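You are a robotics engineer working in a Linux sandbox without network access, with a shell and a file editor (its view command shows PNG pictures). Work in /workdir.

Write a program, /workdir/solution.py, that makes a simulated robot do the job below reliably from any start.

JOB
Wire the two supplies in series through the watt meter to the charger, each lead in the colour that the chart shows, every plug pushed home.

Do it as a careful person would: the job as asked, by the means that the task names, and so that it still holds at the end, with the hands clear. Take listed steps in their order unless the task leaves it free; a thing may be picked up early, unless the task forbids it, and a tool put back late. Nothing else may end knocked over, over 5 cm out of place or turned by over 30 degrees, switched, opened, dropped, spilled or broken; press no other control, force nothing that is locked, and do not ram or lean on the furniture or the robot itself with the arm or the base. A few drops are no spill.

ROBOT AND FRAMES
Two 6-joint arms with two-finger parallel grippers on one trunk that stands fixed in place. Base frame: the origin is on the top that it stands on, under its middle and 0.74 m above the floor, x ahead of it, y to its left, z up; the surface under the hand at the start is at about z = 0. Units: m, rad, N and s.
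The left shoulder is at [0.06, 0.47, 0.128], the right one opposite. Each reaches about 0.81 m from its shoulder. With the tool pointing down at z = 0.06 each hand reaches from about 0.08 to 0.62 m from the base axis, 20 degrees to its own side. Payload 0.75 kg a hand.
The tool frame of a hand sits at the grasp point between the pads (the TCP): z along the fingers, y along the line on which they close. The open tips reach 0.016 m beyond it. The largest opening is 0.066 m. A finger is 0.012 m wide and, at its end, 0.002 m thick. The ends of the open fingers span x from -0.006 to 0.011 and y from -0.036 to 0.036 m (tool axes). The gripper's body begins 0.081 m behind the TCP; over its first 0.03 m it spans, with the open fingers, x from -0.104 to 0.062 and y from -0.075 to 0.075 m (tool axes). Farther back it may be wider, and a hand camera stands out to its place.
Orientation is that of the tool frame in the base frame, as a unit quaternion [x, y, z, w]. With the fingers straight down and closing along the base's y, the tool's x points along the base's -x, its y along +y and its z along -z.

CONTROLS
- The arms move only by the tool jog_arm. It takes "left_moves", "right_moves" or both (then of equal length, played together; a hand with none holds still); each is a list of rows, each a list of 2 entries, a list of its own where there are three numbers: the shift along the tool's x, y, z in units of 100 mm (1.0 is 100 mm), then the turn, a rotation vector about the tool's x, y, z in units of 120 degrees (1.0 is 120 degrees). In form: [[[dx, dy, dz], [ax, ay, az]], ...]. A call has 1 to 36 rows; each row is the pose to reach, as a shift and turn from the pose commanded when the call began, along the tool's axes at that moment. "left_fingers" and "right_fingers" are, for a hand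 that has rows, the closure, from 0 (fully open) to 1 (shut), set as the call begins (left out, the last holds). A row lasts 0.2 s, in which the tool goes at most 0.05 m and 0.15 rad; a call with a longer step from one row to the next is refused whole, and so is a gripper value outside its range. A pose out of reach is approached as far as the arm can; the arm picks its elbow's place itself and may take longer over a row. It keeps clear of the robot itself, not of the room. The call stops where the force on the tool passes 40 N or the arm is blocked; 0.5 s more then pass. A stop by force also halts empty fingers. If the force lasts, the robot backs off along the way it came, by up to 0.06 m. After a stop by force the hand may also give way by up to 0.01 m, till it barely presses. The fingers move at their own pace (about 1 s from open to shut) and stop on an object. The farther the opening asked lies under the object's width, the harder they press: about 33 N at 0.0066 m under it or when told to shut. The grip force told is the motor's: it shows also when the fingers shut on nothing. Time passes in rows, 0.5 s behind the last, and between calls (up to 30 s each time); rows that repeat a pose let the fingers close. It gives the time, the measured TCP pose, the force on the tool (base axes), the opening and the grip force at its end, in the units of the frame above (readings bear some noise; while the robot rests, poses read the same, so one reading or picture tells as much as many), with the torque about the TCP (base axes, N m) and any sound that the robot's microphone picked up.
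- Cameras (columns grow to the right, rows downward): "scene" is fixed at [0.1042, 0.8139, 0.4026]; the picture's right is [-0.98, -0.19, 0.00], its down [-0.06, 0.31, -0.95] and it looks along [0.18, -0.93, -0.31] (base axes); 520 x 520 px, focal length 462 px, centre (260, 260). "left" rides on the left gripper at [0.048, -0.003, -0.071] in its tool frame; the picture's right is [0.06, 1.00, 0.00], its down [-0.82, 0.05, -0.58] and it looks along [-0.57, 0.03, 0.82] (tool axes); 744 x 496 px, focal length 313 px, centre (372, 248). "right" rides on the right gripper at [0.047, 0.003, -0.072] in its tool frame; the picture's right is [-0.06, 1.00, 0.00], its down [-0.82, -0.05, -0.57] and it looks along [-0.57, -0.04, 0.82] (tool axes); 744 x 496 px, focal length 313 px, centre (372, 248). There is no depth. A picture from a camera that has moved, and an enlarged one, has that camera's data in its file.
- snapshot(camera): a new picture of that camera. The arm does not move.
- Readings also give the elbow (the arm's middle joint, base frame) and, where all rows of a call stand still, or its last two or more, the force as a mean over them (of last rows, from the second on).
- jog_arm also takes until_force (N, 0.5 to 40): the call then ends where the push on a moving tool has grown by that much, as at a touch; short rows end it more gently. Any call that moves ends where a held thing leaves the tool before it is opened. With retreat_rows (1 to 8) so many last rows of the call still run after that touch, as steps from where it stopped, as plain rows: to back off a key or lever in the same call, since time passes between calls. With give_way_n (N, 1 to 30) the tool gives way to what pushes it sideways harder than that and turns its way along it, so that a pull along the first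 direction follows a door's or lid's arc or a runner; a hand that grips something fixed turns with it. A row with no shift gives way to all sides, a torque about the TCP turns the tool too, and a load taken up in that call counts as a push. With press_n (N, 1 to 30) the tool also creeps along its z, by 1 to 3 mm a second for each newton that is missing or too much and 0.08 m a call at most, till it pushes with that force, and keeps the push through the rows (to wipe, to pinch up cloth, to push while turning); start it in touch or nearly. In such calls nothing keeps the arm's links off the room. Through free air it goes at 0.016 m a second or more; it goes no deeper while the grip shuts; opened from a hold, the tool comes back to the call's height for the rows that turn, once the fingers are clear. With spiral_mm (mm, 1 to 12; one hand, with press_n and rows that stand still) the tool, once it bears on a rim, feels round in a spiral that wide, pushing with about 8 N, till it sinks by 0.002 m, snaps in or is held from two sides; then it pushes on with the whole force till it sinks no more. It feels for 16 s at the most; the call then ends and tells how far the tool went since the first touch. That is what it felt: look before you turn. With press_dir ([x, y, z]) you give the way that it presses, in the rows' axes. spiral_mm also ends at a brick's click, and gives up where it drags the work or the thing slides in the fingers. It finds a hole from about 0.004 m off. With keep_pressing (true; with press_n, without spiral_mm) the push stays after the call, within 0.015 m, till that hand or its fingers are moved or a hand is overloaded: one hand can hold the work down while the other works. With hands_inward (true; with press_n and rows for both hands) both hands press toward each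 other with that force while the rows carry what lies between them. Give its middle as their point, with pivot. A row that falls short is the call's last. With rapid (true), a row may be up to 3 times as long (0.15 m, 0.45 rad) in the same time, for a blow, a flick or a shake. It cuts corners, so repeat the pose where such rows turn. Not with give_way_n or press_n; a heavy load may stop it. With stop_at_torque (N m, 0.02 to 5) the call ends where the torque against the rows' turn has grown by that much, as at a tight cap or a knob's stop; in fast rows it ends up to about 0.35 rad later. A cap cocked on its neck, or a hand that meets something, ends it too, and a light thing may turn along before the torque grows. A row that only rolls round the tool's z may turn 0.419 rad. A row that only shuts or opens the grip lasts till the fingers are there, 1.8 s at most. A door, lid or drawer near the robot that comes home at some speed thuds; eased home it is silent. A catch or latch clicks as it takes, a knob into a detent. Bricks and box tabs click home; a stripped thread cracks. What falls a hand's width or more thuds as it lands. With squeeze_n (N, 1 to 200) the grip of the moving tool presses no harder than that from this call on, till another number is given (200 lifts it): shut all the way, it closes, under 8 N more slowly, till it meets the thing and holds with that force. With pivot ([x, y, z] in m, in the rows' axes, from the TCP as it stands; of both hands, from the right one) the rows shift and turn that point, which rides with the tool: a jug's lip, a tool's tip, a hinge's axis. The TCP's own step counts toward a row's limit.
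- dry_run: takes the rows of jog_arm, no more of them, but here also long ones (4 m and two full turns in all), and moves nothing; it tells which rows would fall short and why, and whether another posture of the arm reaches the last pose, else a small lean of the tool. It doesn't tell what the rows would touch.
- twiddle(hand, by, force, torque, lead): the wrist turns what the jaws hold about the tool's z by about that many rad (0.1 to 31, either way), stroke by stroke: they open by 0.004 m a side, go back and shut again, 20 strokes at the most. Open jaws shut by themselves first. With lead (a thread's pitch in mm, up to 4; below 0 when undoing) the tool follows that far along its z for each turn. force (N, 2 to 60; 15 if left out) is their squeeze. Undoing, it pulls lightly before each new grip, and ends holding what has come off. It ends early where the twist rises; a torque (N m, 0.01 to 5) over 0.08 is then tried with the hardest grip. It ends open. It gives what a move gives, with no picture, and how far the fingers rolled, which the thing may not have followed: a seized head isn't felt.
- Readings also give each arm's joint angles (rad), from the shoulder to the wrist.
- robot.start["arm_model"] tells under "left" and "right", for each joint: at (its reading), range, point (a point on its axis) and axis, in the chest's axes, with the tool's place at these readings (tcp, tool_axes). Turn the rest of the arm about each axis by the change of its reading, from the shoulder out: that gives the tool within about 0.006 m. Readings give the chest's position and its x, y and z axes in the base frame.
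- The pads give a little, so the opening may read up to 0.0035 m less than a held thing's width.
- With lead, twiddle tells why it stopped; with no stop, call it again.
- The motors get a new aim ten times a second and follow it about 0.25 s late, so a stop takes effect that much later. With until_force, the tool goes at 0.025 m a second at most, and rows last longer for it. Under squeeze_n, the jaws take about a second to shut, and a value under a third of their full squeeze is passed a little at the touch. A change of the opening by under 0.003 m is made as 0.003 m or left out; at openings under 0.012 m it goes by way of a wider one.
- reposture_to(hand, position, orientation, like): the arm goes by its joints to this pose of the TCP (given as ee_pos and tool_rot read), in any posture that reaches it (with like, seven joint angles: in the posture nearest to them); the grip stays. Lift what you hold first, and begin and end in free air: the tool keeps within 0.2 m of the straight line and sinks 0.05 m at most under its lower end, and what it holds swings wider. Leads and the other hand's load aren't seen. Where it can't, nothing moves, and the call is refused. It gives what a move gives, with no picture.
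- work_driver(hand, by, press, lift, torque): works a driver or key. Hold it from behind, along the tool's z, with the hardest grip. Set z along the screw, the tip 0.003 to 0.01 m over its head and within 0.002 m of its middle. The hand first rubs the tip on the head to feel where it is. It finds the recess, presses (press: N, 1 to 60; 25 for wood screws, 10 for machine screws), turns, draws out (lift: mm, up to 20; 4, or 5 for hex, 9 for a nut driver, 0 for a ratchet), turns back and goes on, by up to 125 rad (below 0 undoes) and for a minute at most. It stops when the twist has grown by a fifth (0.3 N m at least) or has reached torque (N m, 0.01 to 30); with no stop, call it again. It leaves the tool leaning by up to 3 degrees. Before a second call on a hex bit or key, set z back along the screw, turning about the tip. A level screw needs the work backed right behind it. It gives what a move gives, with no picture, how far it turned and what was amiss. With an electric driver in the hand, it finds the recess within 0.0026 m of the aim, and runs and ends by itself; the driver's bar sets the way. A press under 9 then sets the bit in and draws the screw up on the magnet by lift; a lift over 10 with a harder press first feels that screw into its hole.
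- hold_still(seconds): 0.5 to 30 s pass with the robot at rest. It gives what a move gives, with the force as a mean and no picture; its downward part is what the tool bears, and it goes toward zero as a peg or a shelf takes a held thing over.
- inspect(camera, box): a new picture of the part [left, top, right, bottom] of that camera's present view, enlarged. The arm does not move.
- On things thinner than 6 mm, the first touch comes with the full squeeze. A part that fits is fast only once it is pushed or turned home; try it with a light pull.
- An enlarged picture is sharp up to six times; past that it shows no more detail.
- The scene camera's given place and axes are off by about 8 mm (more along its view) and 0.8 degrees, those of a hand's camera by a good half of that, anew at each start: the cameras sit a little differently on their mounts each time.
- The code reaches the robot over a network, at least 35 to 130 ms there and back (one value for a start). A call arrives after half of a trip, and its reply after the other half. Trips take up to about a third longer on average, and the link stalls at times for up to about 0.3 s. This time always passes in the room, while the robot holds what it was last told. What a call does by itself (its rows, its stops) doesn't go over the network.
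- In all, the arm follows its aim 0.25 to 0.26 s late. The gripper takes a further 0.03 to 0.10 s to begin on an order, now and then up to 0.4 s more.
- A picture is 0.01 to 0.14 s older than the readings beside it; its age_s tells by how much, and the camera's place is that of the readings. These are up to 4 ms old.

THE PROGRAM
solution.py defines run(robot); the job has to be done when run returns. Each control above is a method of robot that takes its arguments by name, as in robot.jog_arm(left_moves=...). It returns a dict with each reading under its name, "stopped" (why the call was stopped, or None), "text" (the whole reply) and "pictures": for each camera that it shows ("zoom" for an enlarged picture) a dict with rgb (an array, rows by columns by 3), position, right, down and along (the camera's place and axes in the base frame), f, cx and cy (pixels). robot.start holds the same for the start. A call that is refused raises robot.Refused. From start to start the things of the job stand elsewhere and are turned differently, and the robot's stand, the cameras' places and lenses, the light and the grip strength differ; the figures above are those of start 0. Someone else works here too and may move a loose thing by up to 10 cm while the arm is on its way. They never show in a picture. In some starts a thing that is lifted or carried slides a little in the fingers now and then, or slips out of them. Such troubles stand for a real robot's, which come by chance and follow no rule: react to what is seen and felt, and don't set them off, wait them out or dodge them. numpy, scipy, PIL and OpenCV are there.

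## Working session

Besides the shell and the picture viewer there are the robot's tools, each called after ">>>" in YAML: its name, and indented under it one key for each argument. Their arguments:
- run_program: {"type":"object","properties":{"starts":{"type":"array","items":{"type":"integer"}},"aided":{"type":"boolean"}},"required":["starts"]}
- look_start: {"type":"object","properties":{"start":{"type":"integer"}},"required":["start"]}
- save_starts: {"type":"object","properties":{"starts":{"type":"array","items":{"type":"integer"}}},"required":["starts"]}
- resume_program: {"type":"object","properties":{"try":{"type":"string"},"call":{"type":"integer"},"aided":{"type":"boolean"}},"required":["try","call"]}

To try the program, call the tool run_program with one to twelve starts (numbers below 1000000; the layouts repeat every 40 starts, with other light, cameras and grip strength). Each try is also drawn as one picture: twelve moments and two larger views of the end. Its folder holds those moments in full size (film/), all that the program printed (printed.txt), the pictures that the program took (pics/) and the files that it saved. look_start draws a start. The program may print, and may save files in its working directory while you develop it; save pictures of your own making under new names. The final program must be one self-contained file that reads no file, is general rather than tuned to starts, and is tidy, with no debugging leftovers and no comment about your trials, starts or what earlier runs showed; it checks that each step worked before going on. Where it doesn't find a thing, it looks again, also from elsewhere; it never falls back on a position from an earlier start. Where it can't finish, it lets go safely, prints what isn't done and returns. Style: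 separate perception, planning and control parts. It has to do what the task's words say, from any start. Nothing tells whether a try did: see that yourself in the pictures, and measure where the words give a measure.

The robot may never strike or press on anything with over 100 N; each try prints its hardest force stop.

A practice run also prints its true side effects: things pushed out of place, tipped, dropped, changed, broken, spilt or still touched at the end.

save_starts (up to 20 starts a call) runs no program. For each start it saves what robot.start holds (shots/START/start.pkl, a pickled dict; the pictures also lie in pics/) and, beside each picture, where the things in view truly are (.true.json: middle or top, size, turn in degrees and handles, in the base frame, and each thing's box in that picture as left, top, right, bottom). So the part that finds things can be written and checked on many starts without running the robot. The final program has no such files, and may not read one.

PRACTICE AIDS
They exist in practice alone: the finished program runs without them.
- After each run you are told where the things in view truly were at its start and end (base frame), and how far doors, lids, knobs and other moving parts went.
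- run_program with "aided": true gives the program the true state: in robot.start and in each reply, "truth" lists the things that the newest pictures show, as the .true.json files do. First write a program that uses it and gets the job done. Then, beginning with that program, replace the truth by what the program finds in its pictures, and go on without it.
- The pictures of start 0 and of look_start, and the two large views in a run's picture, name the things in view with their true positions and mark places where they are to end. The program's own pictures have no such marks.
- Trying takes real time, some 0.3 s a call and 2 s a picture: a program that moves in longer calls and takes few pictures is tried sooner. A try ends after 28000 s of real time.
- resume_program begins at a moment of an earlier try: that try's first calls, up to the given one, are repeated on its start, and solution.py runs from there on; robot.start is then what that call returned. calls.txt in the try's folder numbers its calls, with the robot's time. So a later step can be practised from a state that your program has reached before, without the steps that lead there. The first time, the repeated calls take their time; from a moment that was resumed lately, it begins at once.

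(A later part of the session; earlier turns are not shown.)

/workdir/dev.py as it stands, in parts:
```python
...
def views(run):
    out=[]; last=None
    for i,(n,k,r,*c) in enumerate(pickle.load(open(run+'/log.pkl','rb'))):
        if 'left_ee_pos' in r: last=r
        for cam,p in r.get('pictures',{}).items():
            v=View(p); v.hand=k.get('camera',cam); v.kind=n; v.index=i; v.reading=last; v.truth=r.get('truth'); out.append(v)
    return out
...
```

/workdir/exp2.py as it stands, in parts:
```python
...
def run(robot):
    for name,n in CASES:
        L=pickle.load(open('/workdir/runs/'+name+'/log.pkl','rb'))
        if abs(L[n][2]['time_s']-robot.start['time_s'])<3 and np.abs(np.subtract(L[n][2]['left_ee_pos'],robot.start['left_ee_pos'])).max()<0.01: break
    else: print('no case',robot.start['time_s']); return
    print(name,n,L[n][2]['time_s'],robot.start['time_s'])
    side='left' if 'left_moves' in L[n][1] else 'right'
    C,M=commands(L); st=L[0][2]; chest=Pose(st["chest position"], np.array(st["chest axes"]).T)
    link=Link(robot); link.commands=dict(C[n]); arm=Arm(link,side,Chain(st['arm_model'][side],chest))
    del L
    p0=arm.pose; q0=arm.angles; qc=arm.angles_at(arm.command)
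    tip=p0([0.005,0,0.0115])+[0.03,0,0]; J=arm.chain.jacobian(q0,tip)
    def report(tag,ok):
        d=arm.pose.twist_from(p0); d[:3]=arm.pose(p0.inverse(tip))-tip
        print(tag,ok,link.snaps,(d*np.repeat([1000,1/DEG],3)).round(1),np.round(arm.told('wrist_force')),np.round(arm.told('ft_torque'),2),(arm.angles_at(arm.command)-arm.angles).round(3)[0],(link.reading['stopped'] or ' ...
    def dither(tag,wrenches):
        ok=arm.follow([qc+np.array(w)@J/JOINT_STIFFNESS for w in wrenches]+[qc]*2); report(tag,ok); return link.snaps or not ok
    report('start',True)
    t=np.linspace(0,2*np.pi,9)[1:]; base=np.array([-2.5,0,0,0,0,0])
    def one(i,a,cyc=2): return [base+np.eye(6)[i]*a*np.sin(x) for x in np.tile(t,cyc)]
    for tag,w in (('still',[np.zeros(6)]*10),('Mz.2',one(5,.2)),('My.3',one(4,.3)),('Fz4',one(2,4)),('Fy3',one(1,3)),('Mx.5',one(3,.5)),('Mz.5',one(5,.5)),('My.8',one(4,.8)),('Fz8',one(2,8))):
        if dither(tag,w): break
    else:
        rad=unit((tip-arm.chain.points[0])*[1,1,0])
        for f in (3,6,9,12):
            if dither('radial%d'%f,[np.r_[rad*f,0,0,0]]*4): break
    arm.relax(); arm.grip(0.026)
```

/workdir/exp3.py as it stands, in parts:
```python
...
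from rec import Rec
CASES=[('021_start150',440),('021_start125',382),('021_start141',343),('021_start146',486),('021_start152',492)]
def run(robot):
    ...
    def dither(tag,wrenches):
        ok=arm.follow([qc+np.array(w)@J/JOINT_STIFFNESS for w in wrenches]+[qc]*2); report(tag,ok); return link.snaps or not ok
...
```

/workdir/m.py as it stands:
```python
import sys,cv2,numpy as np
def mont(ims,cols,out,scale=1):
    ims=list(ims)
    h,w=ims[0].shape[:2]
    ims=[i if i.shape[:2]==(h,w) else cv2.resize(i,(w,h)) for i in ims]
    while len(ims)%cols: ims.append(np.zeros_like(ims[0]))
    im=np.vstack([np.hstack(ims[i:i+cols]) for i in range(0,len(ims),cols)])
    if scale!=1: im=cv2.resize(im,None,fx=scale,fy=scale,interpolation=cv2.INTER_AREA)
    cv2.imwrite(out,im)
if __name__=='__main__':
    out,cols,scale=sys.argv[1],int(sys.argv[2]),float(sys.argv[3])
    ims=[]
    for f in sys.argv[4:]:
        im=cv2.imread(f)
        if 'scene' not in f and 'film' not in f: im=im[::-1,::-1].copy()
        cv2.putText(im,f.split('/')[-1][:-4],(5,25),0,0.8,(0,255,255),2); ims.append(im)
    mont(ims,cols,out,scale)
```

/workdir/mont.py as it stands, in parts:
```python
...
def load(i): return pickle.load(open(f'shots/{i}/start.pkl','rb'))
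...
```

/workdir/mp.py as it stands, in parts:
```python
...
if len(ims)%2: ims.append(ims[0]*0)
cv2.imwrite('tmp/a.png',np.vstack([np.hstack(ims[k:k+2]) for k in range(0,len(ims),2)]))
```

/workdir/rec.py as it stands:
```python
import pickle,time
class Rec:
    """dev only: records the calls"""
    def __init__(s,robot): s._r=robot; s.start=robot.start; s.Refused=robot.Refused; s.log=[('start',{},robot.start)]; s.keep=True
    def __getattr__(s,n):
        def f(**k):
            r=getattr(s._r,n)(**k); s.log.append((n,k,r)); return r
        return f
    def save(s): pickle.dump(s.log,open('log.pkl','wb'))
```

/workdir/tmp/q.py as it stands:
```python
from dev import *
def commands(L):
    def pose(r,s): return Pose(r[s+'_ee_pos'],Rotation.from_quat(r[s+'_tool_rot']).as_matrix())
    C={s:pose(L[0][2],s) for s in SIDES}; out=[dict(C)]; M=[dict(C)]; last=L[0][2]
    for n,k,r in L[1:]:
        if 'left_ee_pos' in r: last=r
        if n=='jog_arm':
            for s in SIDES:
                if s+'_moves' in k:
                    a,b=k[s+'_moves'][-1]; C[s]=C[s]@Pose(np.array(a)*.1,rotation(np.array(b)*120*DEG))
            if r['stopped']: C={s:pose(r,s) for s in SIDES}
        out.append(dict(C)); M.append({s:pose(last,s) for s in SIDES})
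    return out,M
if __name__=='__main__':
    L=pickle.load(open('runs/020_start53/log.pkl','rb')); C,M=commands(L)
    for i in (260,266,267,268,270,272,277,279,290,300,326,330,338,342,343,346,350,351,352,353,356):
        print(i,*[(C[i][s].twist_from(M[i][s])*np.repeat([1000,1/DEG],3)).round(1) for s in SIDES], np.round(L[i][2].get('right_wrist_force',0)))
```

```bash
cd /workdir; python3 - <<'E'
from dev import *
ims=[]
for run,ns in (('021_start150',(427,447)),('021_start125',(362,391)),('021_start141',(328,357))):
    L=pickle.load(open('runs/'+run+'/log.pkl','rb'))
    for n in ns:
        while not L[n][2].get('pictures'): n-=1
        p=list(L[n][2]['pictures'].values())[0]; im=np.ascontiguousarray(p['rgb'][::-1,::-1,2::-1]); cv2.putText(im,run[-3:]+' '+str(n),(5,30),0,1,(0,255,255),2); ims.append(im)
mont(ims,2,'tmp/a.png',1.0)
E
```

```text
(no output)
```

View /workdir/tmp/a.png

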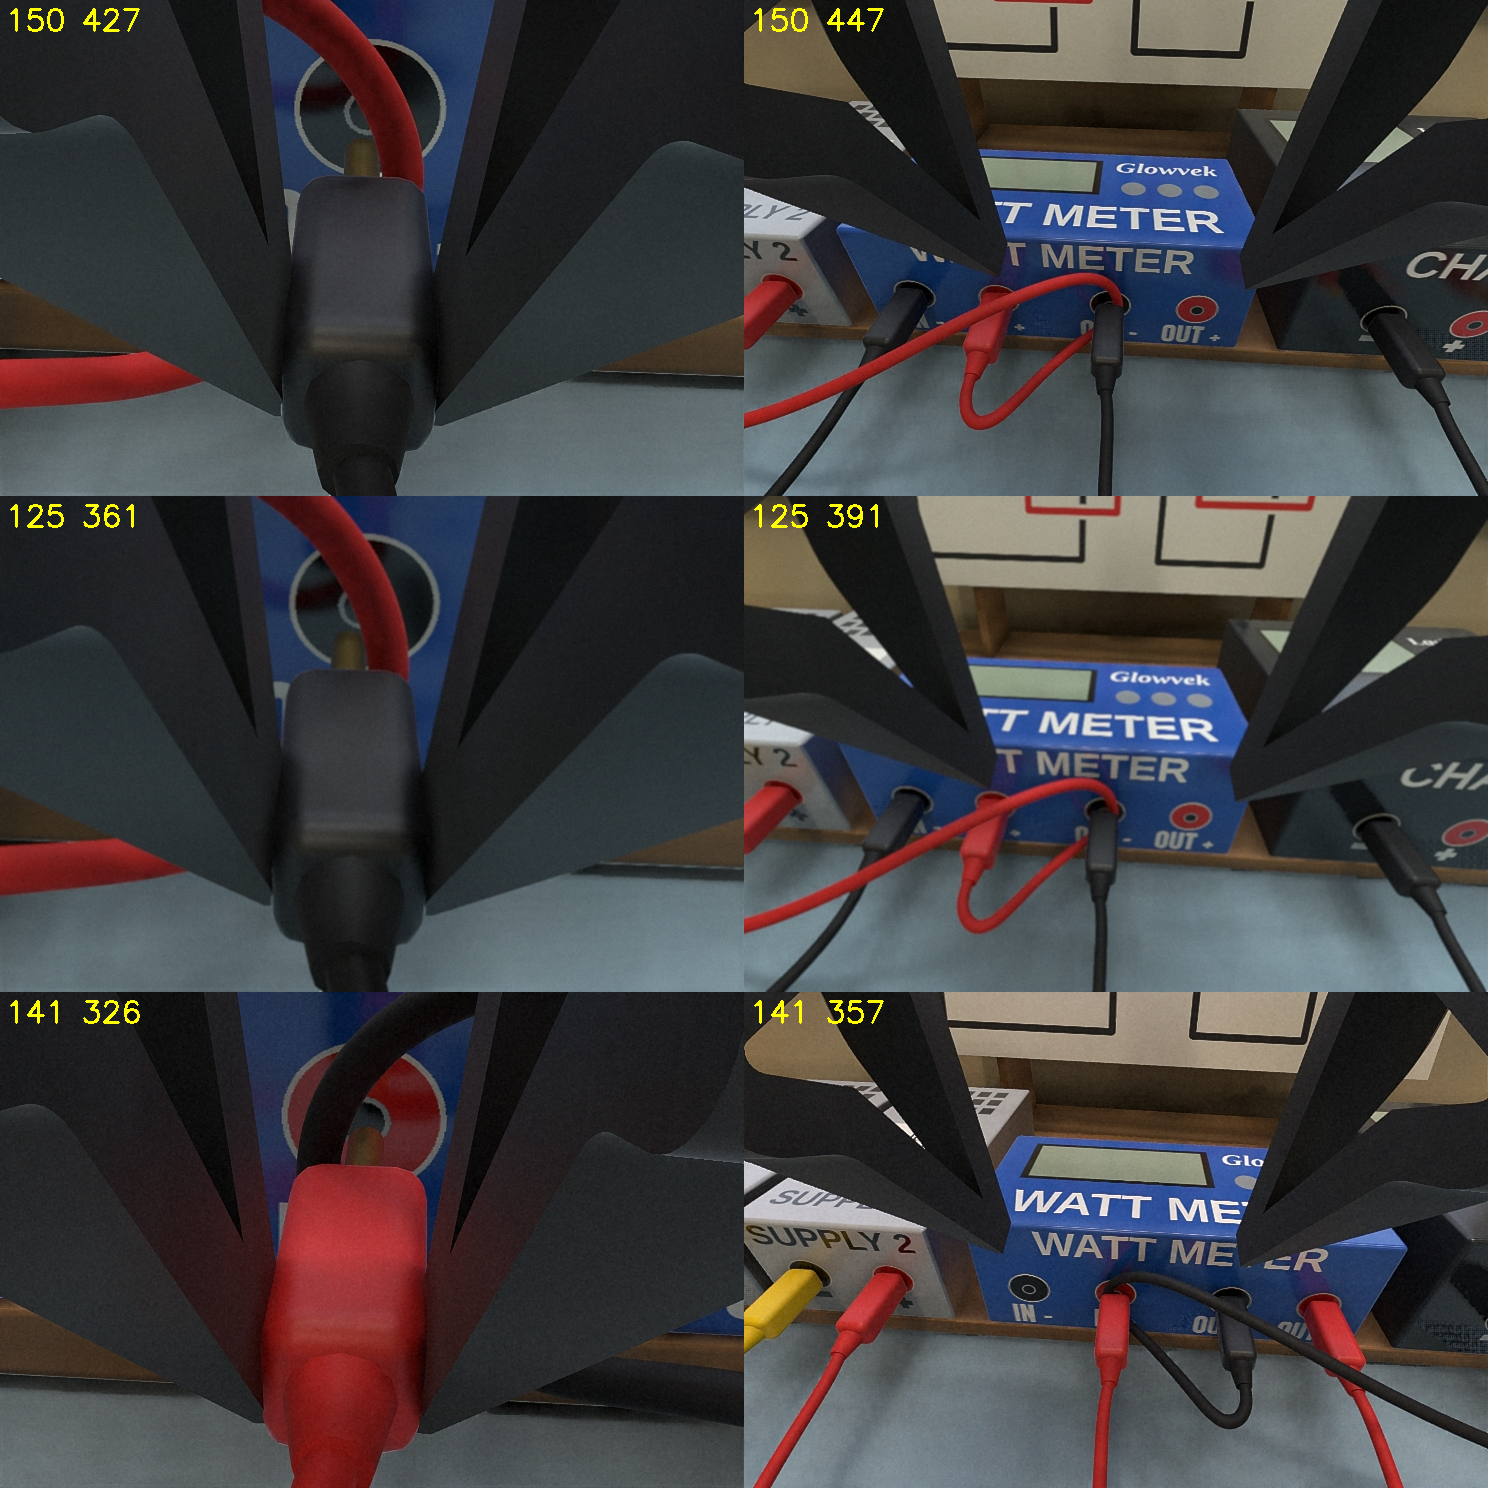

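```bash
cd /workdir; python3 - <<'E'
from dev import *
ims=[]
for run,a,b in (('021_start150',317,353),):
    L=pickle.load(open('runs/'+run+'/log.pkl','rb'))
    for n in range(a,b):
        if L[n][2].get('pictures'):
            p=list(L[n][2]['pictures'].values())[0]; im=np.ascontiguousarray(p['rgb'][::-1,::-1,2::-1]); cv2.putText(im,run[-3:]+' '+str(n),(5,30),0,1,(0,255,255),2); ims.append(im)
m=cv2.imread('runs/021_start150/map317.png')[0:496,:744]; ims.insert(0,m)
m=cv2.imread('runs/021_start150/map360.png')[0:496,:744]; ims.append(m)
mont(ims,3,'tmp/a.png',0.75)
E
awk '$1>=317 && $1<=353' runs/021_start150/notes.txt; grep -E "STEP" runs/021_start125/notes.txt runs/021_start141/notes.txt
```

```text
317 pairings red [29.3 5.2 29.3]
317 bench True b1.16 b1.06 r1.29 r1.27 r1.27 y1.26 y1.26
317 STEP left red [216.0 -40.0] -62 meter in + cost -5.84 [19, 15, 0, 0, 28]
319 close fits [[0.67, 0.73, 0.86], [0.65, 0.65, 0.98]]
319 plug at [-2.9 4.1 -1.8] [1.6 4.7 2.8]
320 miss [-0.3 0.8 -2.6]
321 close fits [[0.82, 0.91, 0.95]]
321 plug at [-3.0 5.0 0.3] [4.6 4.4 2.0]
322 miss [-0.8 -1.8 0.7]
323 opening 0.0118
332 in hand [0.77, 0.59, 0.03]
332 held [-10.9 0.0 17.0] -19.96
334 in hand [0.8, 0.94, 0.55]
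334 held [-10.6 0.1 17.0] -21.33
334 tip [-6.2 -1.7 1.4] axis [-0.22 -1.27]
335 come [-0.63 -0.20 -0.55]
336 push 5 [0.3 0.7 6.1] [-6.0 7.0 0.0] 3 True
337 come [-1.07 -0.88 0.60]
338 come [-1.10 -0.82 0.24]
339 push 4 [3.7 0.2 0.4] [-5.0 5.0 -1.0] 3 True
340 push w2 [6.1 0.1 0.5]
341 push 10 [10.4 0.1 0.3] [-10.0 7.0 -0.0] 3 True
342 push 12.5 [11.2 0.1 0.6] [-14.0 8.0 -0.0] 3 True
343 push 15 [11.7 0.1 0.5] [-15.0 10.0 0.0] 3 True
344 push 17.5 [12.4 0.1 0.4] [-18.0 10.0 1.0] 3 True
345 push 20 [15.0 0.4 0.3] [-19.0 10.0 -1.0] 3 True
346 push 22.5 [16.6 -0.2 0.6] [-21.0 7.0 2.0] 4 True
347 CHECK meter in +
352 panel [0.40 0.40 -0.10 -0.00 0.00 -0.10] [0.90 0.60 0.60 0.70 0.90 1.00]
352 gap meter in + red ((0.74), (-0.2))
352 state meter in + True None
runs/021_start125/notes.txt:39 STEP left black [315.0 316.0] 5 meter in - cost 0.62 [19, 15, 0, 0, 28]
runs/021_start125/notes.txt:82 STEP left black [281.0 367.0] 48 supply 1 - cost -6.00 [19, 15, 0, 0, 28]
runs/021_start125/notes.txt:118 STEP left yellow [293.5 227.5] -72 supply 1 + cost 0.29 [19, 15, 0, 0, 28]
runs/021_start125/notes.txt:158 STEP left yellow [234.5 206.5] -62 drag[191. 274.][-52.  30.] cost -4.08 [0, 0, 0, 0, 20]
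runs/021_start125/notes.txt:175 STEP left yellow [159.0 226.5] -95 supply 2 - cost -5.98 [19, 15, 0, 0, 28]
runs/021_start125/notes.txt:219 STEP left red [286.5 7.0] -12 supply 2 + cost 1.12 [19, 15, 0, 0, 28]
runs/021_start125/notes.txt:263 STEP left red [240.0 42.5] -69 meter in + cost -6.00 [19, 15, 0, 0, 28]
runs/021_start125/notes.txt:305 STEP right black [273.5 74.0] 10 charger - cost 0.04 [19, 15, 0, 0, 28]
runs/021_start125/notes.txt:344 STEP left black [268.0 129.5] 60 meter out - cost -4.62 [25, 27, 0, 12, 21]
runs/021_start125/notes.txt:399 STEP right red [428.5 -225.5] -6 meter out + cost 0.67 [19, 15, 12, 0, 28]
runs/021_start125/notes.txt:453 STEP right red [276.0 -123.5] -53 charger + cost -5.88 [19, 15, 0, 0, 28]
runs/021_start141/notes.txt:39 STEP right red [301.5 -161.0] 6 meter out + cost 0.10 [19, 15, 0, 0, 28]
runs/021_start141/notes.txt:82 STEP right red [302.0 -198.0] -47 charger + cost -5.94 [19, 15, 0, 0, 28]
runs/021_start141/notes.txt:118 STEP left yellow [278.0 241.5] 32 supply 1 + cost 0.14 [19, 15, 0, 0, 28]
runs/021_start141/notes.txt:154 STEP left yellow [322.5 180.5] -17 supply 2 - cost -6.00 [19, 15, 0, 0, 28]
runs/021_start141/notes.txt:192 STEP right black [315.0 43.0] 3 charger - cost 0.99 [19, 15, 0, 0, 28]
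runs/021_start141/notes.txt:235 STEP left black [302.5 88.5] 57 meter out - cost -5.84 [19, 15, 0, 0, 28]
runs/021_start141/notes.txt:273 STEP left red [328.5 53.0] -20 supply 2 + cost 0.46 [22, 15, 0, 0, 28]
runs/021_start141/notes.txt:312 STEP left red [301.5 11.0] -45 meter in + cost -5.16 [25, 27, 0, 0, 21]
runs/021_start141/notes.txt:434 STEP left black [432.5 369.5] 25 meter in - cost 0.96 [19, 15, -12, 0, 21]
runs/021_start141/notes.txt:491 STEP left black [274.5 262.0] 58 drag[248. 220.][-17.  30.] cost -3.39 [0, 0, 0, 0, 20]
runs/021_start141/notes.txt:507 STEP left black [252.5 291.0] 75 supply 1 - cost -5.67 [19, 15, 0, 0, 28]
```

View /workdir/tmp/a.png

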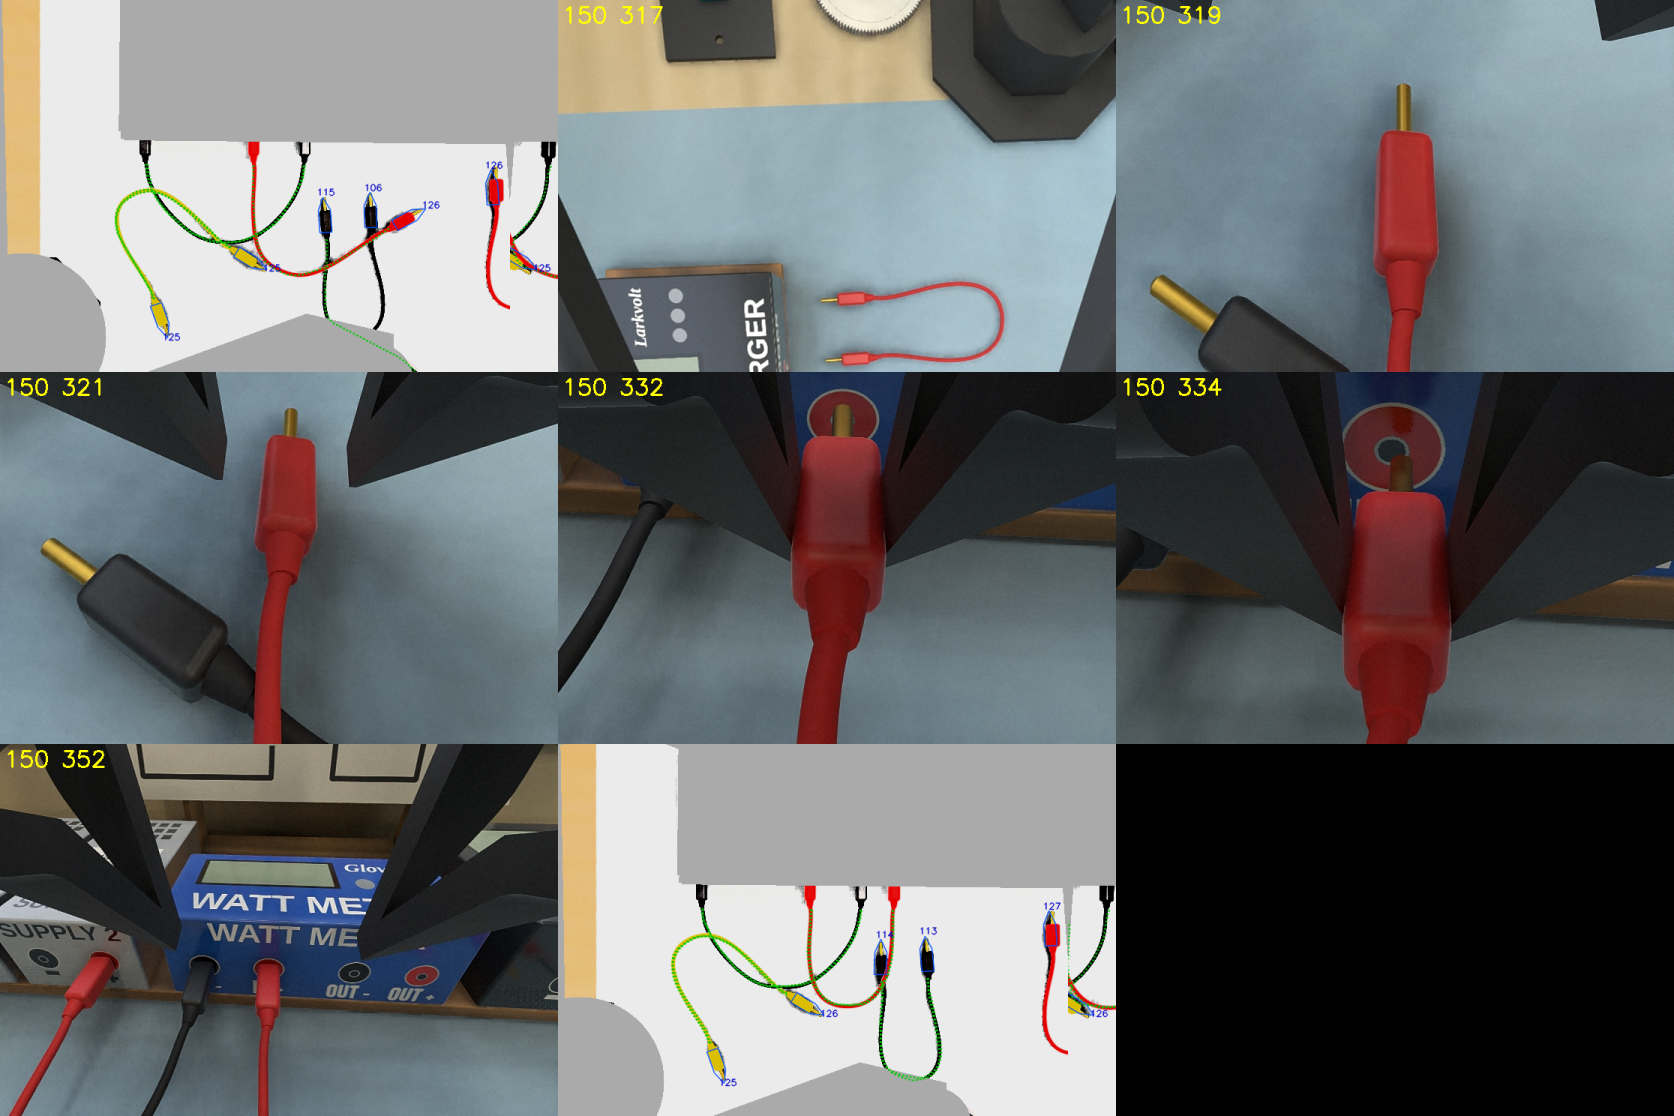

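```bash
cd /workdir; python3 - <<'E'
from dev import *
ims=[]
for run,a,b in (('021_start150',411,426),('021_start125',344,360),('021_start141',312,326)):
    L=pickle.load(open('runs/'+run+'/log.pkl','rb'))
    m=cv2.imread('runs/%s/map%d.png'%(run,a))[60:390,100:595]; ims.append(cv2.resize(m,(744,496))); k=0
    for n in range(a+1,b):
        if L[n][2].get('pictures') and k<3:
            k+=1; p=list(L[n][2]['pictures'].values())[0]; im=np.ascontiguousarray(p['rgb'][::-1,::-1,2::-1]); cv2.putText(im,run[-3:]+' '+str(n),(5,30),0,1,(0,255,255),2); ims.append(im)
mont(ims,4,'tmp/a.png',0.6)
E
```

```text
(no output)
```

View /workdir/tmp/a.png

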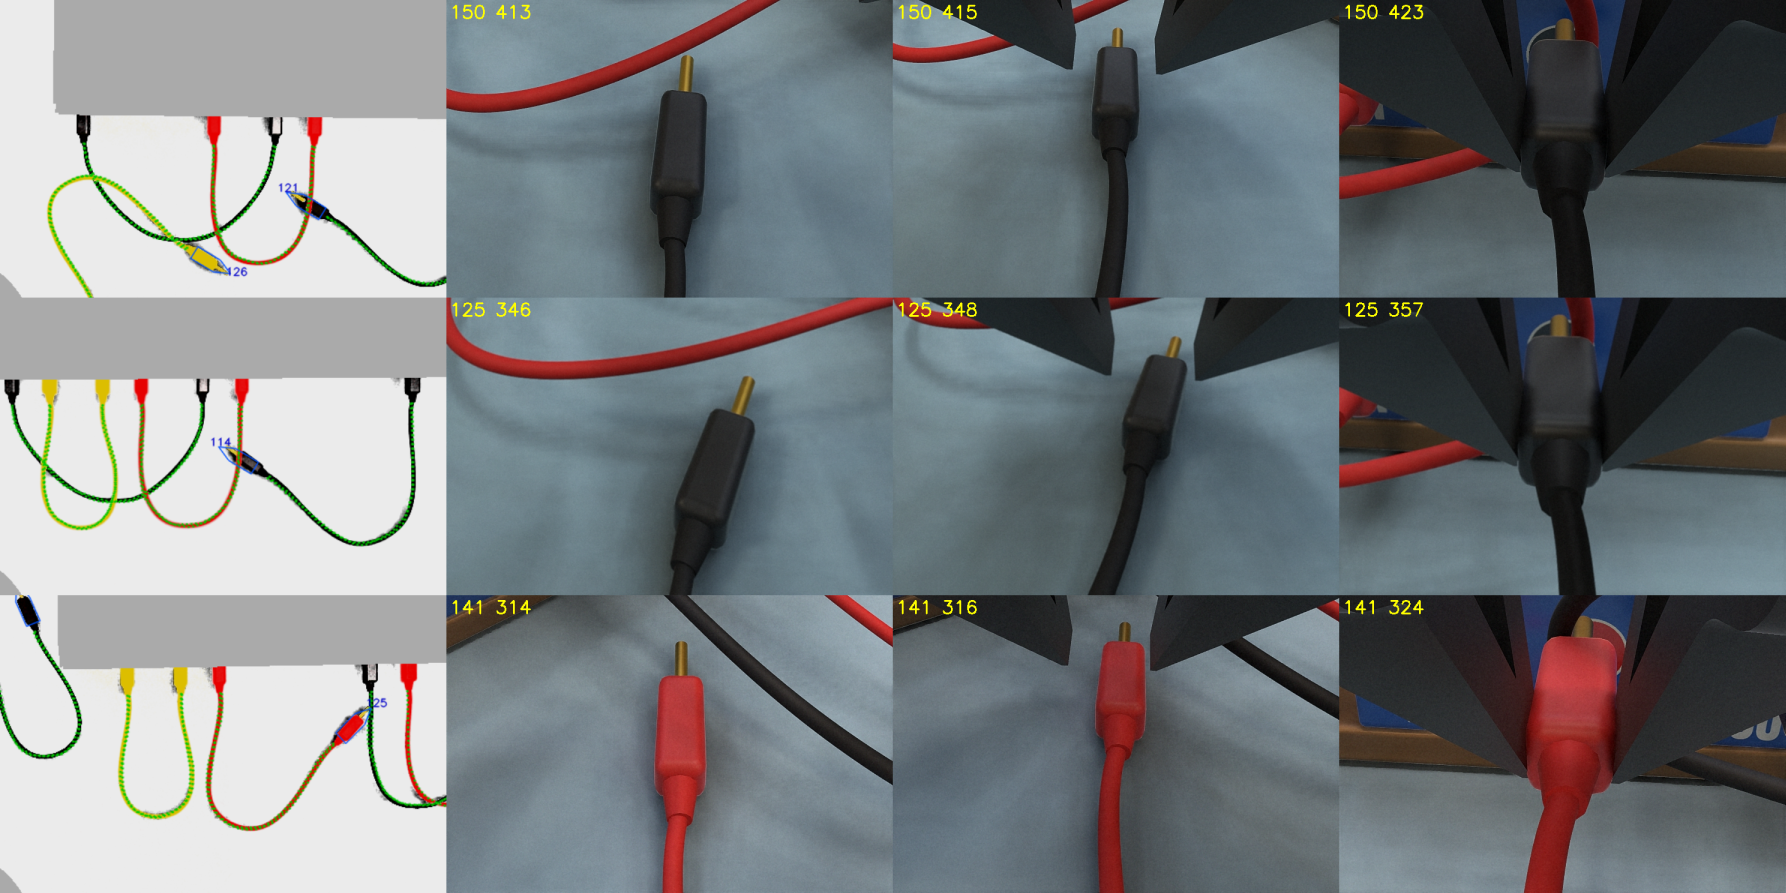

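```bash
cd /workdir
python3 - <<'E'
from dev import *
ims=[]
for run,ns in (('021_start146',(470,496,520)),('021_start152',(357,384,398)),('021_start152',(476,502,9999))):
    L=pickle.load(open('runs/'+run+'/log.pkl','rb'))
    for n in ns:
        n=min(n,len(L)-1)
        while not L[n][2].get('pictures'): n-=1
        p=list(L[n][2]['pictures'].values())[0]; im=np.ascontiguousarray(p['rgb'][::-1,::-1,2::-1]); cv2.putText(im,run[-3:]+' '+str(n),(5,30),0,1,(0,255,255),2); ims.append(im)
mont(ims,3,'tmp/a.png',0.75)
E
awk '$1>=450 && $1<=512' runs/021_start146/notes.txt; awk '$1>=335 && $1<=366' runs/021_start152/notes.txt;  awk '$1>=455 && $1<=486' runs/021_start152/notes.txt
```

```text
450 close fits [[0.9, 0.94, 1.0], [0.92, 0.83, 1.0]]
450 plug at [-0.80 -1.42 -0.09] [-0.3 0.1 -2.0]
451 miss [-0.3 0.5 -2.0]
452 close fits [[0.89, 0.89, 1.0]]
452 plug at [-0.02 -1.16 -0.57] [-0.6 -0.6 -1.8]
453 miss [0.4 1.8 1.7]
454 opening 0.0119
466 in hand [0.82, 0.94, 0.15]
466 held [-13.2 0.0 16.8] -13.5
468 in hand [0.8, 0.94, 0.68]
468 held [-13.2 0.0 16.8] -13.4
468 tip [-10.7 0.2 -0.8] axis [0.09 0.44]
469 come [-0.71 -0.20 -1.24]
470 push 5 [0.2 0.3 6.3] [-11.0 -12.0 0.0] 8 True
471 come [0.45 0.25 -0.40]
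472 push 4 [4.5 0.2 0.9] [-8.0 -8.0 -0.0] 8 True
473 push w2 [7.5 0.4 1.0]
474 push 10 [10.0 0.4 1.1] [-12.0 -8.0 1.0] 8 True
475 push 12.5 [10.4 0.7 1.1] [-15.0 -10.0 0.0] 8 True
476 push 15 [10.9 0.7 0.7] [-21.0 -14.0 1.0] 8 True
477 push 17.5 [11.0 0.9 0.7] [-20.0 -12.0 0.0] 8 True
478 push 20 [11.3 1.0 0.8] [-22.0 -8.0 2.0] 8 True
479 push 22.5 [11.8 1.1 0.9] [-22.0 -7.0 1.0] 8 True
480 push 25 [12.1 1.3 0.9] [-23.0 -7.0 1.0] 8 True
483 hold [11.9 145.6 82.6] [2.0 -0.0 4.0]
484 hold [8.6 147.5 77.6] [2.0 0.0 22.0]
485 push 27.5 [12.6 1.6 0.6] [-27.0 -9.0 0.0] 8 True
486 push 30 [13.0 1.7 0.8] [-31.0 -13.0 -1.0] 8 True
487 push 32.5 [13.3 0.2 0.4] [-2.0 -7.0 -2.0] 8 False
491 NOSNAP meter out +
496 panel [-0.00 0.10 -0.50 0.10 0.00 0.00] [0.60 0.60 0.70 0.70 0.60 0.90]
496 gap meter out + red ((0.77), (3.2))
496 state meter out + True 0.003164
498 AGAIN meter out + 0.003164
500 miss [-2.4 1.4 0.2]
502 push 10 [13.7 0.4 0.2] [-11.0 -9.0 0.0] 8 True
503 push 17 [13.7 0.8 0.1] [-12.0 -1.0 4.0] 8 True
504 push 22 [13.7 1.1 0.2] [-20.0 -9.0 0.0] 8 True
505 push 26 [13.8 1.2 0.2] [-20.0 -3.0 2.0] 8 True
508 hold [13.0 146.7 84.1] [1.0 -0.0 4.0]
509 hold [9.4 149.0 77.8] [4.0 -3.0 18.0]
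510 push 42 [17.7 0.1 -0.2] [-2.0 -7.0 -0.0] 9 False
340 bench True b1.21 b1.14 r1.30 r1.28
340 STEP right black [301.5 -12.5] -2 charger - cost 0.36 [19, 15, 0, 0, 28]
342 close fits [[0.98, 1.0, 1.0], [0.98, 1.0, 1.0], [0.11, 0.14, 0.0], [0.12, 0.36, 0.0]]
342 plug at [1.2 0.8 -1.9] [-0.13 -0.35 1.25]
343 miss [-2.4 2.5 0.6]
344 close fits [[0.97, 1.0, 1.0]]
344 plug at [1.7 0.6 -2.0] [-0.04 -0.47 1.26]
345 miss [1.39 -0.12 1.10]
346 opening 0.0118
354 in hand [0.78, 0.33, 0.62]
354 held [-10.7 -1.8 16.8] -15.65
356 in hand [0.84, 0.78, 0.95]
356 held [-10.8 -1.9 17.2] -15.5
356 tip [-9.1 -0.5 -2.2] axis [0.01 0.00]
357 come [-1.6 -2.7 -1.5]
358 push 5 [-0.1 -2.3 5.7] [-11.0 -8.0 0.0] 6 True
359 come [-0.05 -0.51 0.20]
360 push 4 [4.2 -0.3 0.3] [-4.0 -3.0 -0.0] 6 True
361 push w2 [5.9 -0.5 0.3]
362 push 10 [10.1 -0.4 0.4] [-9.0 -4.0 0.0] 6 True
363 push 12.5 [11.6 -0.8 0.3] [-15.0 -9.0 0.0] 6 True
364 push 15 [12.3 -0.8 0.1] [-14.0 -3.0 3.0] 6 True
365 push 17.5 [12.7 -0.9 0.1] [-20.0 -9.0 1.0] 6 True
366 push 20 [12.7 -1.0 0.1] [-23.0 -8.0 3.0] 6 True
472 in hand [0.91, 0.8, 0.33]
472 held [-13.7 -1.7 15.0] -14.01
474 in hand [0.89, 1.0, 0.56]
474 held [-13.7 -1.7 15.0] -14.49
474 tip [-11.2 0.6 1.6] axis [0.38 -0.12]
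475 come [0.68 0.98 -0.25]
476 push 5 [0.1 -0.0 5.8] [-11.0 -12.0 1.0] 8 True
477 come [0.70 -0.42 -1.37]
478 come [0.28 0.79 -0.03]
479 push 4 [4.3 -0.1 0.3] [-5.0 -6.0 0.0] 8 True
480 push w2 [9.9 -0.3 0.4]
481 push 10 [11.8 -0.4 0.4] [-14.0 -12.0 -1.0] 8 True
482 push 12.5 [13.8 -0.6 0.4] [-15.0 -10.0 0.0] 8 True
483 push 15 [14.3 -0.6 0.6] [-19.0 -11.0 3.0] 8 True
484 push 17.5 [14.4 -0.7 0.6] [-22.0 -15.0 1.0] 8 True
485 push 20 [14.4 -0.8 0.6] [-24.0 -16.0 2.0] 8 True
486 push 22.5 [14.4 -0.9 0.7] [-28.0 -16.0 3.0] 8 True
```

View /workdir/tmp/a.png

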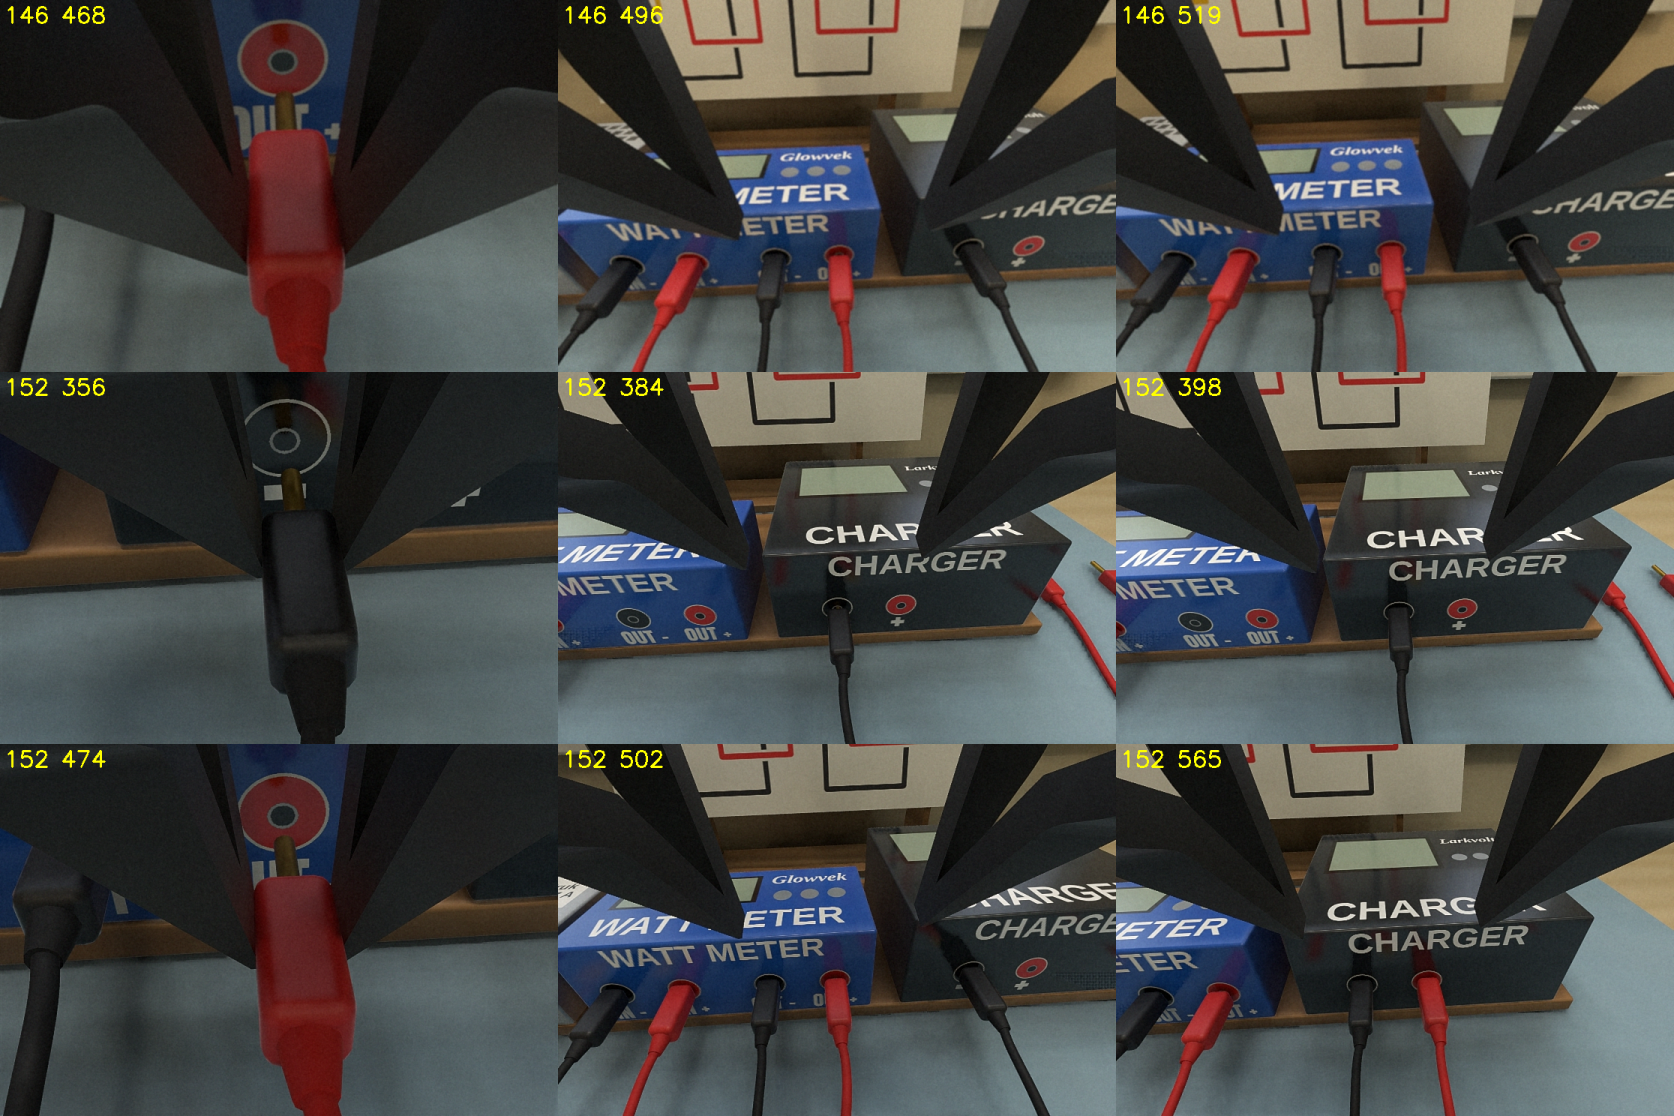

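```bash
cd /workdir; python3 - <<'E'
s=open('exp2.py').read()
s=s.replace("CASES=[","CASES=[('021_start146',479),('021_start152',371),('021_start152',486),")
i=s.index("    t=np.linspace")
s=s[:i]+'''    t=np.linspace(0,2*np.pi,7)[1:]
    def one(i,a,base,cyc=1): return [np.r_[base,0,0,0,0,0]+np.eye(6)[i]*a*np.sin(x) for x in np.tile(t,cyc)]
    for b in (0,4):
      for tag,w in (('Fz6',one(2,6,b)),('Fy4',one(1,4,b)),('Mz.2',one(5,.2,b)),('My.4',one(4,.4,b)),('Fy8',one(1,8,b)),('Mz.5',one(5,.5,b)),('My.9',one(4,.9,b)),('Fz11',one(2,11,b))):
        if dither(tag+' +%d'%b,w): return
'''
open('exp3.py','w').write(s)
E
cp exp3.py solution.py
```

```text
(no output)
```

>>> resume_program:
  try: "021_start146"
  call: 479

```text
start 146: the program ran to its end; ended at 945 s after 8 calls; force stops 0; side effects: pw red1 a is still touched; picture: runs/025_start146/film.png
truly, at the start (base frame, m): yellow lead middle [0.14, 0.128, 0.004]; yellow banana plug middle [0.244, 0.151, 0.007], turned -94.0 degrees; yellow banana plug middle [0.238, 0.085, 0.007], turned -97.0 degrees; black lead middle [0.119, 0.235, 0.003]; black banana plug middle [0.217, 0.278, 0.007], turned -83.0 degrees; black banana plug middle [0.224, 0.216, 0.007], turned -83.0 degrees; red lead middle [0.192, -0.102, 0.003]; red banana plug middle [0.299, -0.096, 0.007], turned -104.0 degrees; red banana plug middle [0.284, -0.156, 0.007], turned -104.0 degrees; black lead middle [0.22, 0.091, 0.003]; black banana plug middle [0.323, 0.117, 0.007], turned -93.0 degrees; black banana plug middle [0.319, 0.055, 0.007], turned -93.0 degrees; red lead middle [0.129, -0.217, 0.003]; red banana plug middle [0.233, -0.193, 0.007], turned -94.0 degrees; red banana plug middle [0.228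, -0.254, 0.007], turned -94.0 degrees; charging rig middle [0.458, 0.033, 0.043], turned -91.0 degrees
truly, at the end (base frame, m): yellow lead middle [0.263, 0.23, 0.022]; yellow banana plug middle [0.362, 0.256, 0.042], turned -91.0 degrees; yellow banana plug middle [0.361, 0.201, 0.042], turned -91.0 degrees; black lead middle [0.273, 0.2, 0.029]; black banana plug middle [0.363, 0.296, 0.042], turned -90.0 degrees; black banana plug middle [0.361, 0.097, 0.042], turned -91.0 degrees; red lead middle [0.261, 0.111, 0.027]; red banana plug middle [0.361, 0.161, 0.042], turned -91.0 degrees; red banana plug middle [0.36, 0.057, 0.042], turned -91.0 degrees; black lead middle [0.261, -0.056, 0.024]; black banana plug middle [0.359, 0.005, 0.042], turned -90.0 degrees; black banana plug middle [0.358, -0.119, 0.042], turned -91.0 degrees; red lead middle [0.226, -0.075, 0.014]; red banana plug middle [0.358, -0.035, 0.042], turned -91.0 degrees; red banana plug middle [0.237, -0.216, 0.007], turned -160.0 degrees; charging rig middle [0.458, 0.033, 0.043], turned -91.0 degrees
021_start146 479 927.3 927.3
start True 0 [ 0.  0. -0.  0.  0.  0.] [-22.  -6.   3.] [-0.31  0.17 -0.22] -0.099 
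Fz6 +0 True 0 [ 1.  -0.2 -0.1  0.1 -0.1  0. ] [-18.   1.   4.] [-0.34  0.05 -0.18] -0.097 
Fy4 +0 True 0 [ 1.1 -0.2 -0.2  0.  -0.  -0.1] [-16.   4.   5.] [-0.34  0.22 -0.2 ] -0.097 
Mz.2 +0 True 0 [ 1.3 -0.2 -0.1  0.2 -0.1 -0.4] [-17.   3.   6.] [-0.35  0.18 -0.2 ] -0.097 
My.4 +0 True 0 [ 1.4 -0.1 -0.2  0.1 -0.1 -0.2] [-17.   2.   6.] [-0.37  0.21 -0.19] -0.097 
Fy8 +0 True 0 [ 1.6 -0.2 -0.1  0.1 -0.1 -0.2] [-21.  -7.  -1.] [0.11 0.01 0.01] -0.096 
Mz.5 +0 True 0 [ 2.6 -0.3 -0.3  0.3 -0.2 -0.5] [-20.  -6.   1.] [-0.03  0.09 -0.13] -0.095 
My.9 +0 True 0 [ 3.  -0.3 -0.3  0.3 -0.2 -0.3] [-23. -10.  -1.] [ 0.12  0.02 -0.04] -0.094 
Fz11 +0 True 1 [ 4.3 -0.5 -0.5  0.1 -0.2 -0.2] [-24. -12.  -2.] [ 0.12  0.12 -0.11] -0.092
```

>>> resume_program:
  try: "021_start152"
  call: 486

```text
start 152: the program ran to its end; ended at 970 s after 13 calls; force stops 1, the hardest at 40 N; side effects: pw red1 a is still touched; picture: runs/026_start152/film.png
truly, at the start (base frame, m): yellow lead middle [0.203, 0.141, 0.003]; yellow banana plug middle [0.306, 0.169, 0.007], turned -92.0 degrees; yellow banana plug middle [0.304, 0.107, 0.007], turned -92.0 degrees; black lead middle [0.113, 0.261, 0.003]; black banana plug middle [0.215, 0.229, 0.007], turned -91.0 degrees; red lead middle [0.183, -0.081, 0.003]; red banana plug middle [0.289, -0.067, 0.007], turned -99.0 degrees; red banana plug middle [0.279, -0.128, 0.007], turned -99.0 degrees; black lead middle [0.199, 0.023, 0.003]; black banana plug middle [0.301, 0.052, 0.007], turned -91.0 degrees; black banana plug middle [0.3, -0.01, 0.007], turned -91.0 degrees; red lead middle [0.316, -0.314, 0.003]; red banana plug middle [0.42, -0.292, 0.007], turned -95.0 degrees; red banana plug middle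 [0.415, -0.354, 0.007], turned -95.0 degrees; charging rig middle [0.456, 0.042, 0.043], turned -89.0 degrees; wiring chart middle [0.615, -0.012, 0.162], turned -90.0 degrees
truly, at the end (base frame, m): yellow lead middle [0.256, 0.235, 0.022]; yellow banana plug middle [0.355, 0.263, 0.042], turned -89.0 degrees; yellow banana plug middle [0.356, 0.208, 0.042], turned -89.0 degrees; black lead middle [0.266, 0.203, 0.028]; black banana plug middle [0.355, 0.303, 0.042], turned -89.0 degrees; black banana plug middle [0.357, 0.105, 0.042], turned -90.0 degrees; red lead middle [0.257, 0.115, 0.027]; red banana plug middle [0.356, 0.168, 0.042], turned -89.0 degrees; red banana plug middle [0.357, 0.064, 0.042], turned -90.0 degrees; black lead middle [0.261, -0.051, 0.024]; black banana plug middle [0.358, 0.012, 0.042], turned -89.0 degrees; black banana plug middle [0.36, -0.112, 0.042], turned -90.0 degrees; red lead middle [0.232, -0.061, 0.015]; red banana plug middle [0.356, -0.028, 0.042], turned -89.0 degrees; red banana plug middle [0.275, -0.179, 0.007], turned -139.0 degrees; charging rig middle [0.456, 0.042, 0.043], turned -89.0 degrees
021_start152 486 940.2 940.2
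start True 0 [-0. -0.  0.  0.  0.  0.] [-26. -16.   2.] [ 0.65 -0.51  0.52] -0.1 
Fz6 +0 True 0 [-0. -0.  0.  0.  0.  0.] [-23. -12.   4.] [ 0.5  -0.38  0.41] -0.1 
Fy4 +0 True 0 [-0.  -0.  -0.1 -0.   0.1  0. ] [-27. -19.   2.] [ 0.74 -0.61  0.49] -0.099 
Mz.2 +0 True 0 [ 0.1  0.1  0.  -0.2 -0.   0.3] [-25. -14.   4.] [ 0.34 -0.88  0.58] -0.1 
My.4 +0 True 0 [ 0.2  0.1  0.  -0.2 -0.   0.3] [-22.  -5.   7.] [-0.15 -0.16  0.28] -0.1 
Fy8 +0 True 0 [ 0.1  0.1 -0.1 -0.2  0.1  0.3] [-28. -18.   1.] [ 0.86 -0.69  0.68] -0.099 
Mz.5 +0 True 0 [-0.2 -0.  -0.1  0.1  0.  -0.7] [-23.  -9.   5.] [ 0.1  -0.29  0.11] -0.101 
My.9 +0 True 0 [-0.   0.1 -0.1  0.   0.1 -0.1] [-26. -15.   4.] [ 0.51 -0.52  0.33] -0.099 
Fz11 +0 True 0 [-0.   0.1 -0.1 -0.1  0.1 -0.1] [-25. -14.   3.] [ 0.55 -0.54  0.37] -0.1 
Fz6 +4 True 0 [-0.   0.2 -0.1 -0.1  0.1 -0. ] [-19.  -2.   8.] [-0.25 -0.08  0.22] -0.1 
Fy4 +4 True 0 [ 0.1  0.2 -0.1 -0.1  0.1  0.1] [-23.  -8.   5.] [ 0.   -0.28  0.29] -0.099 
Mz.2 +4 True 0 [ 0.1  0.2  0.  -0.3 -0.   0.2] [-20.  -3.   7.] [-0.22 -0.35  0.48] -0.1 
My.4 +4 True 0 [ 0.1  0.2  0.  -0.3 -0.   0.2] [-21.  -2.   6.] [-0.31 -0.46  0.21] -0.1 
Fy8 +4 False 0 [-0.1  1.2 -0.4 -0.3 -0.   0.3] [3. 6. 1.] [ 0.09 -0.01  0.05] 0.0  the arm was blocked (hand on something
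```

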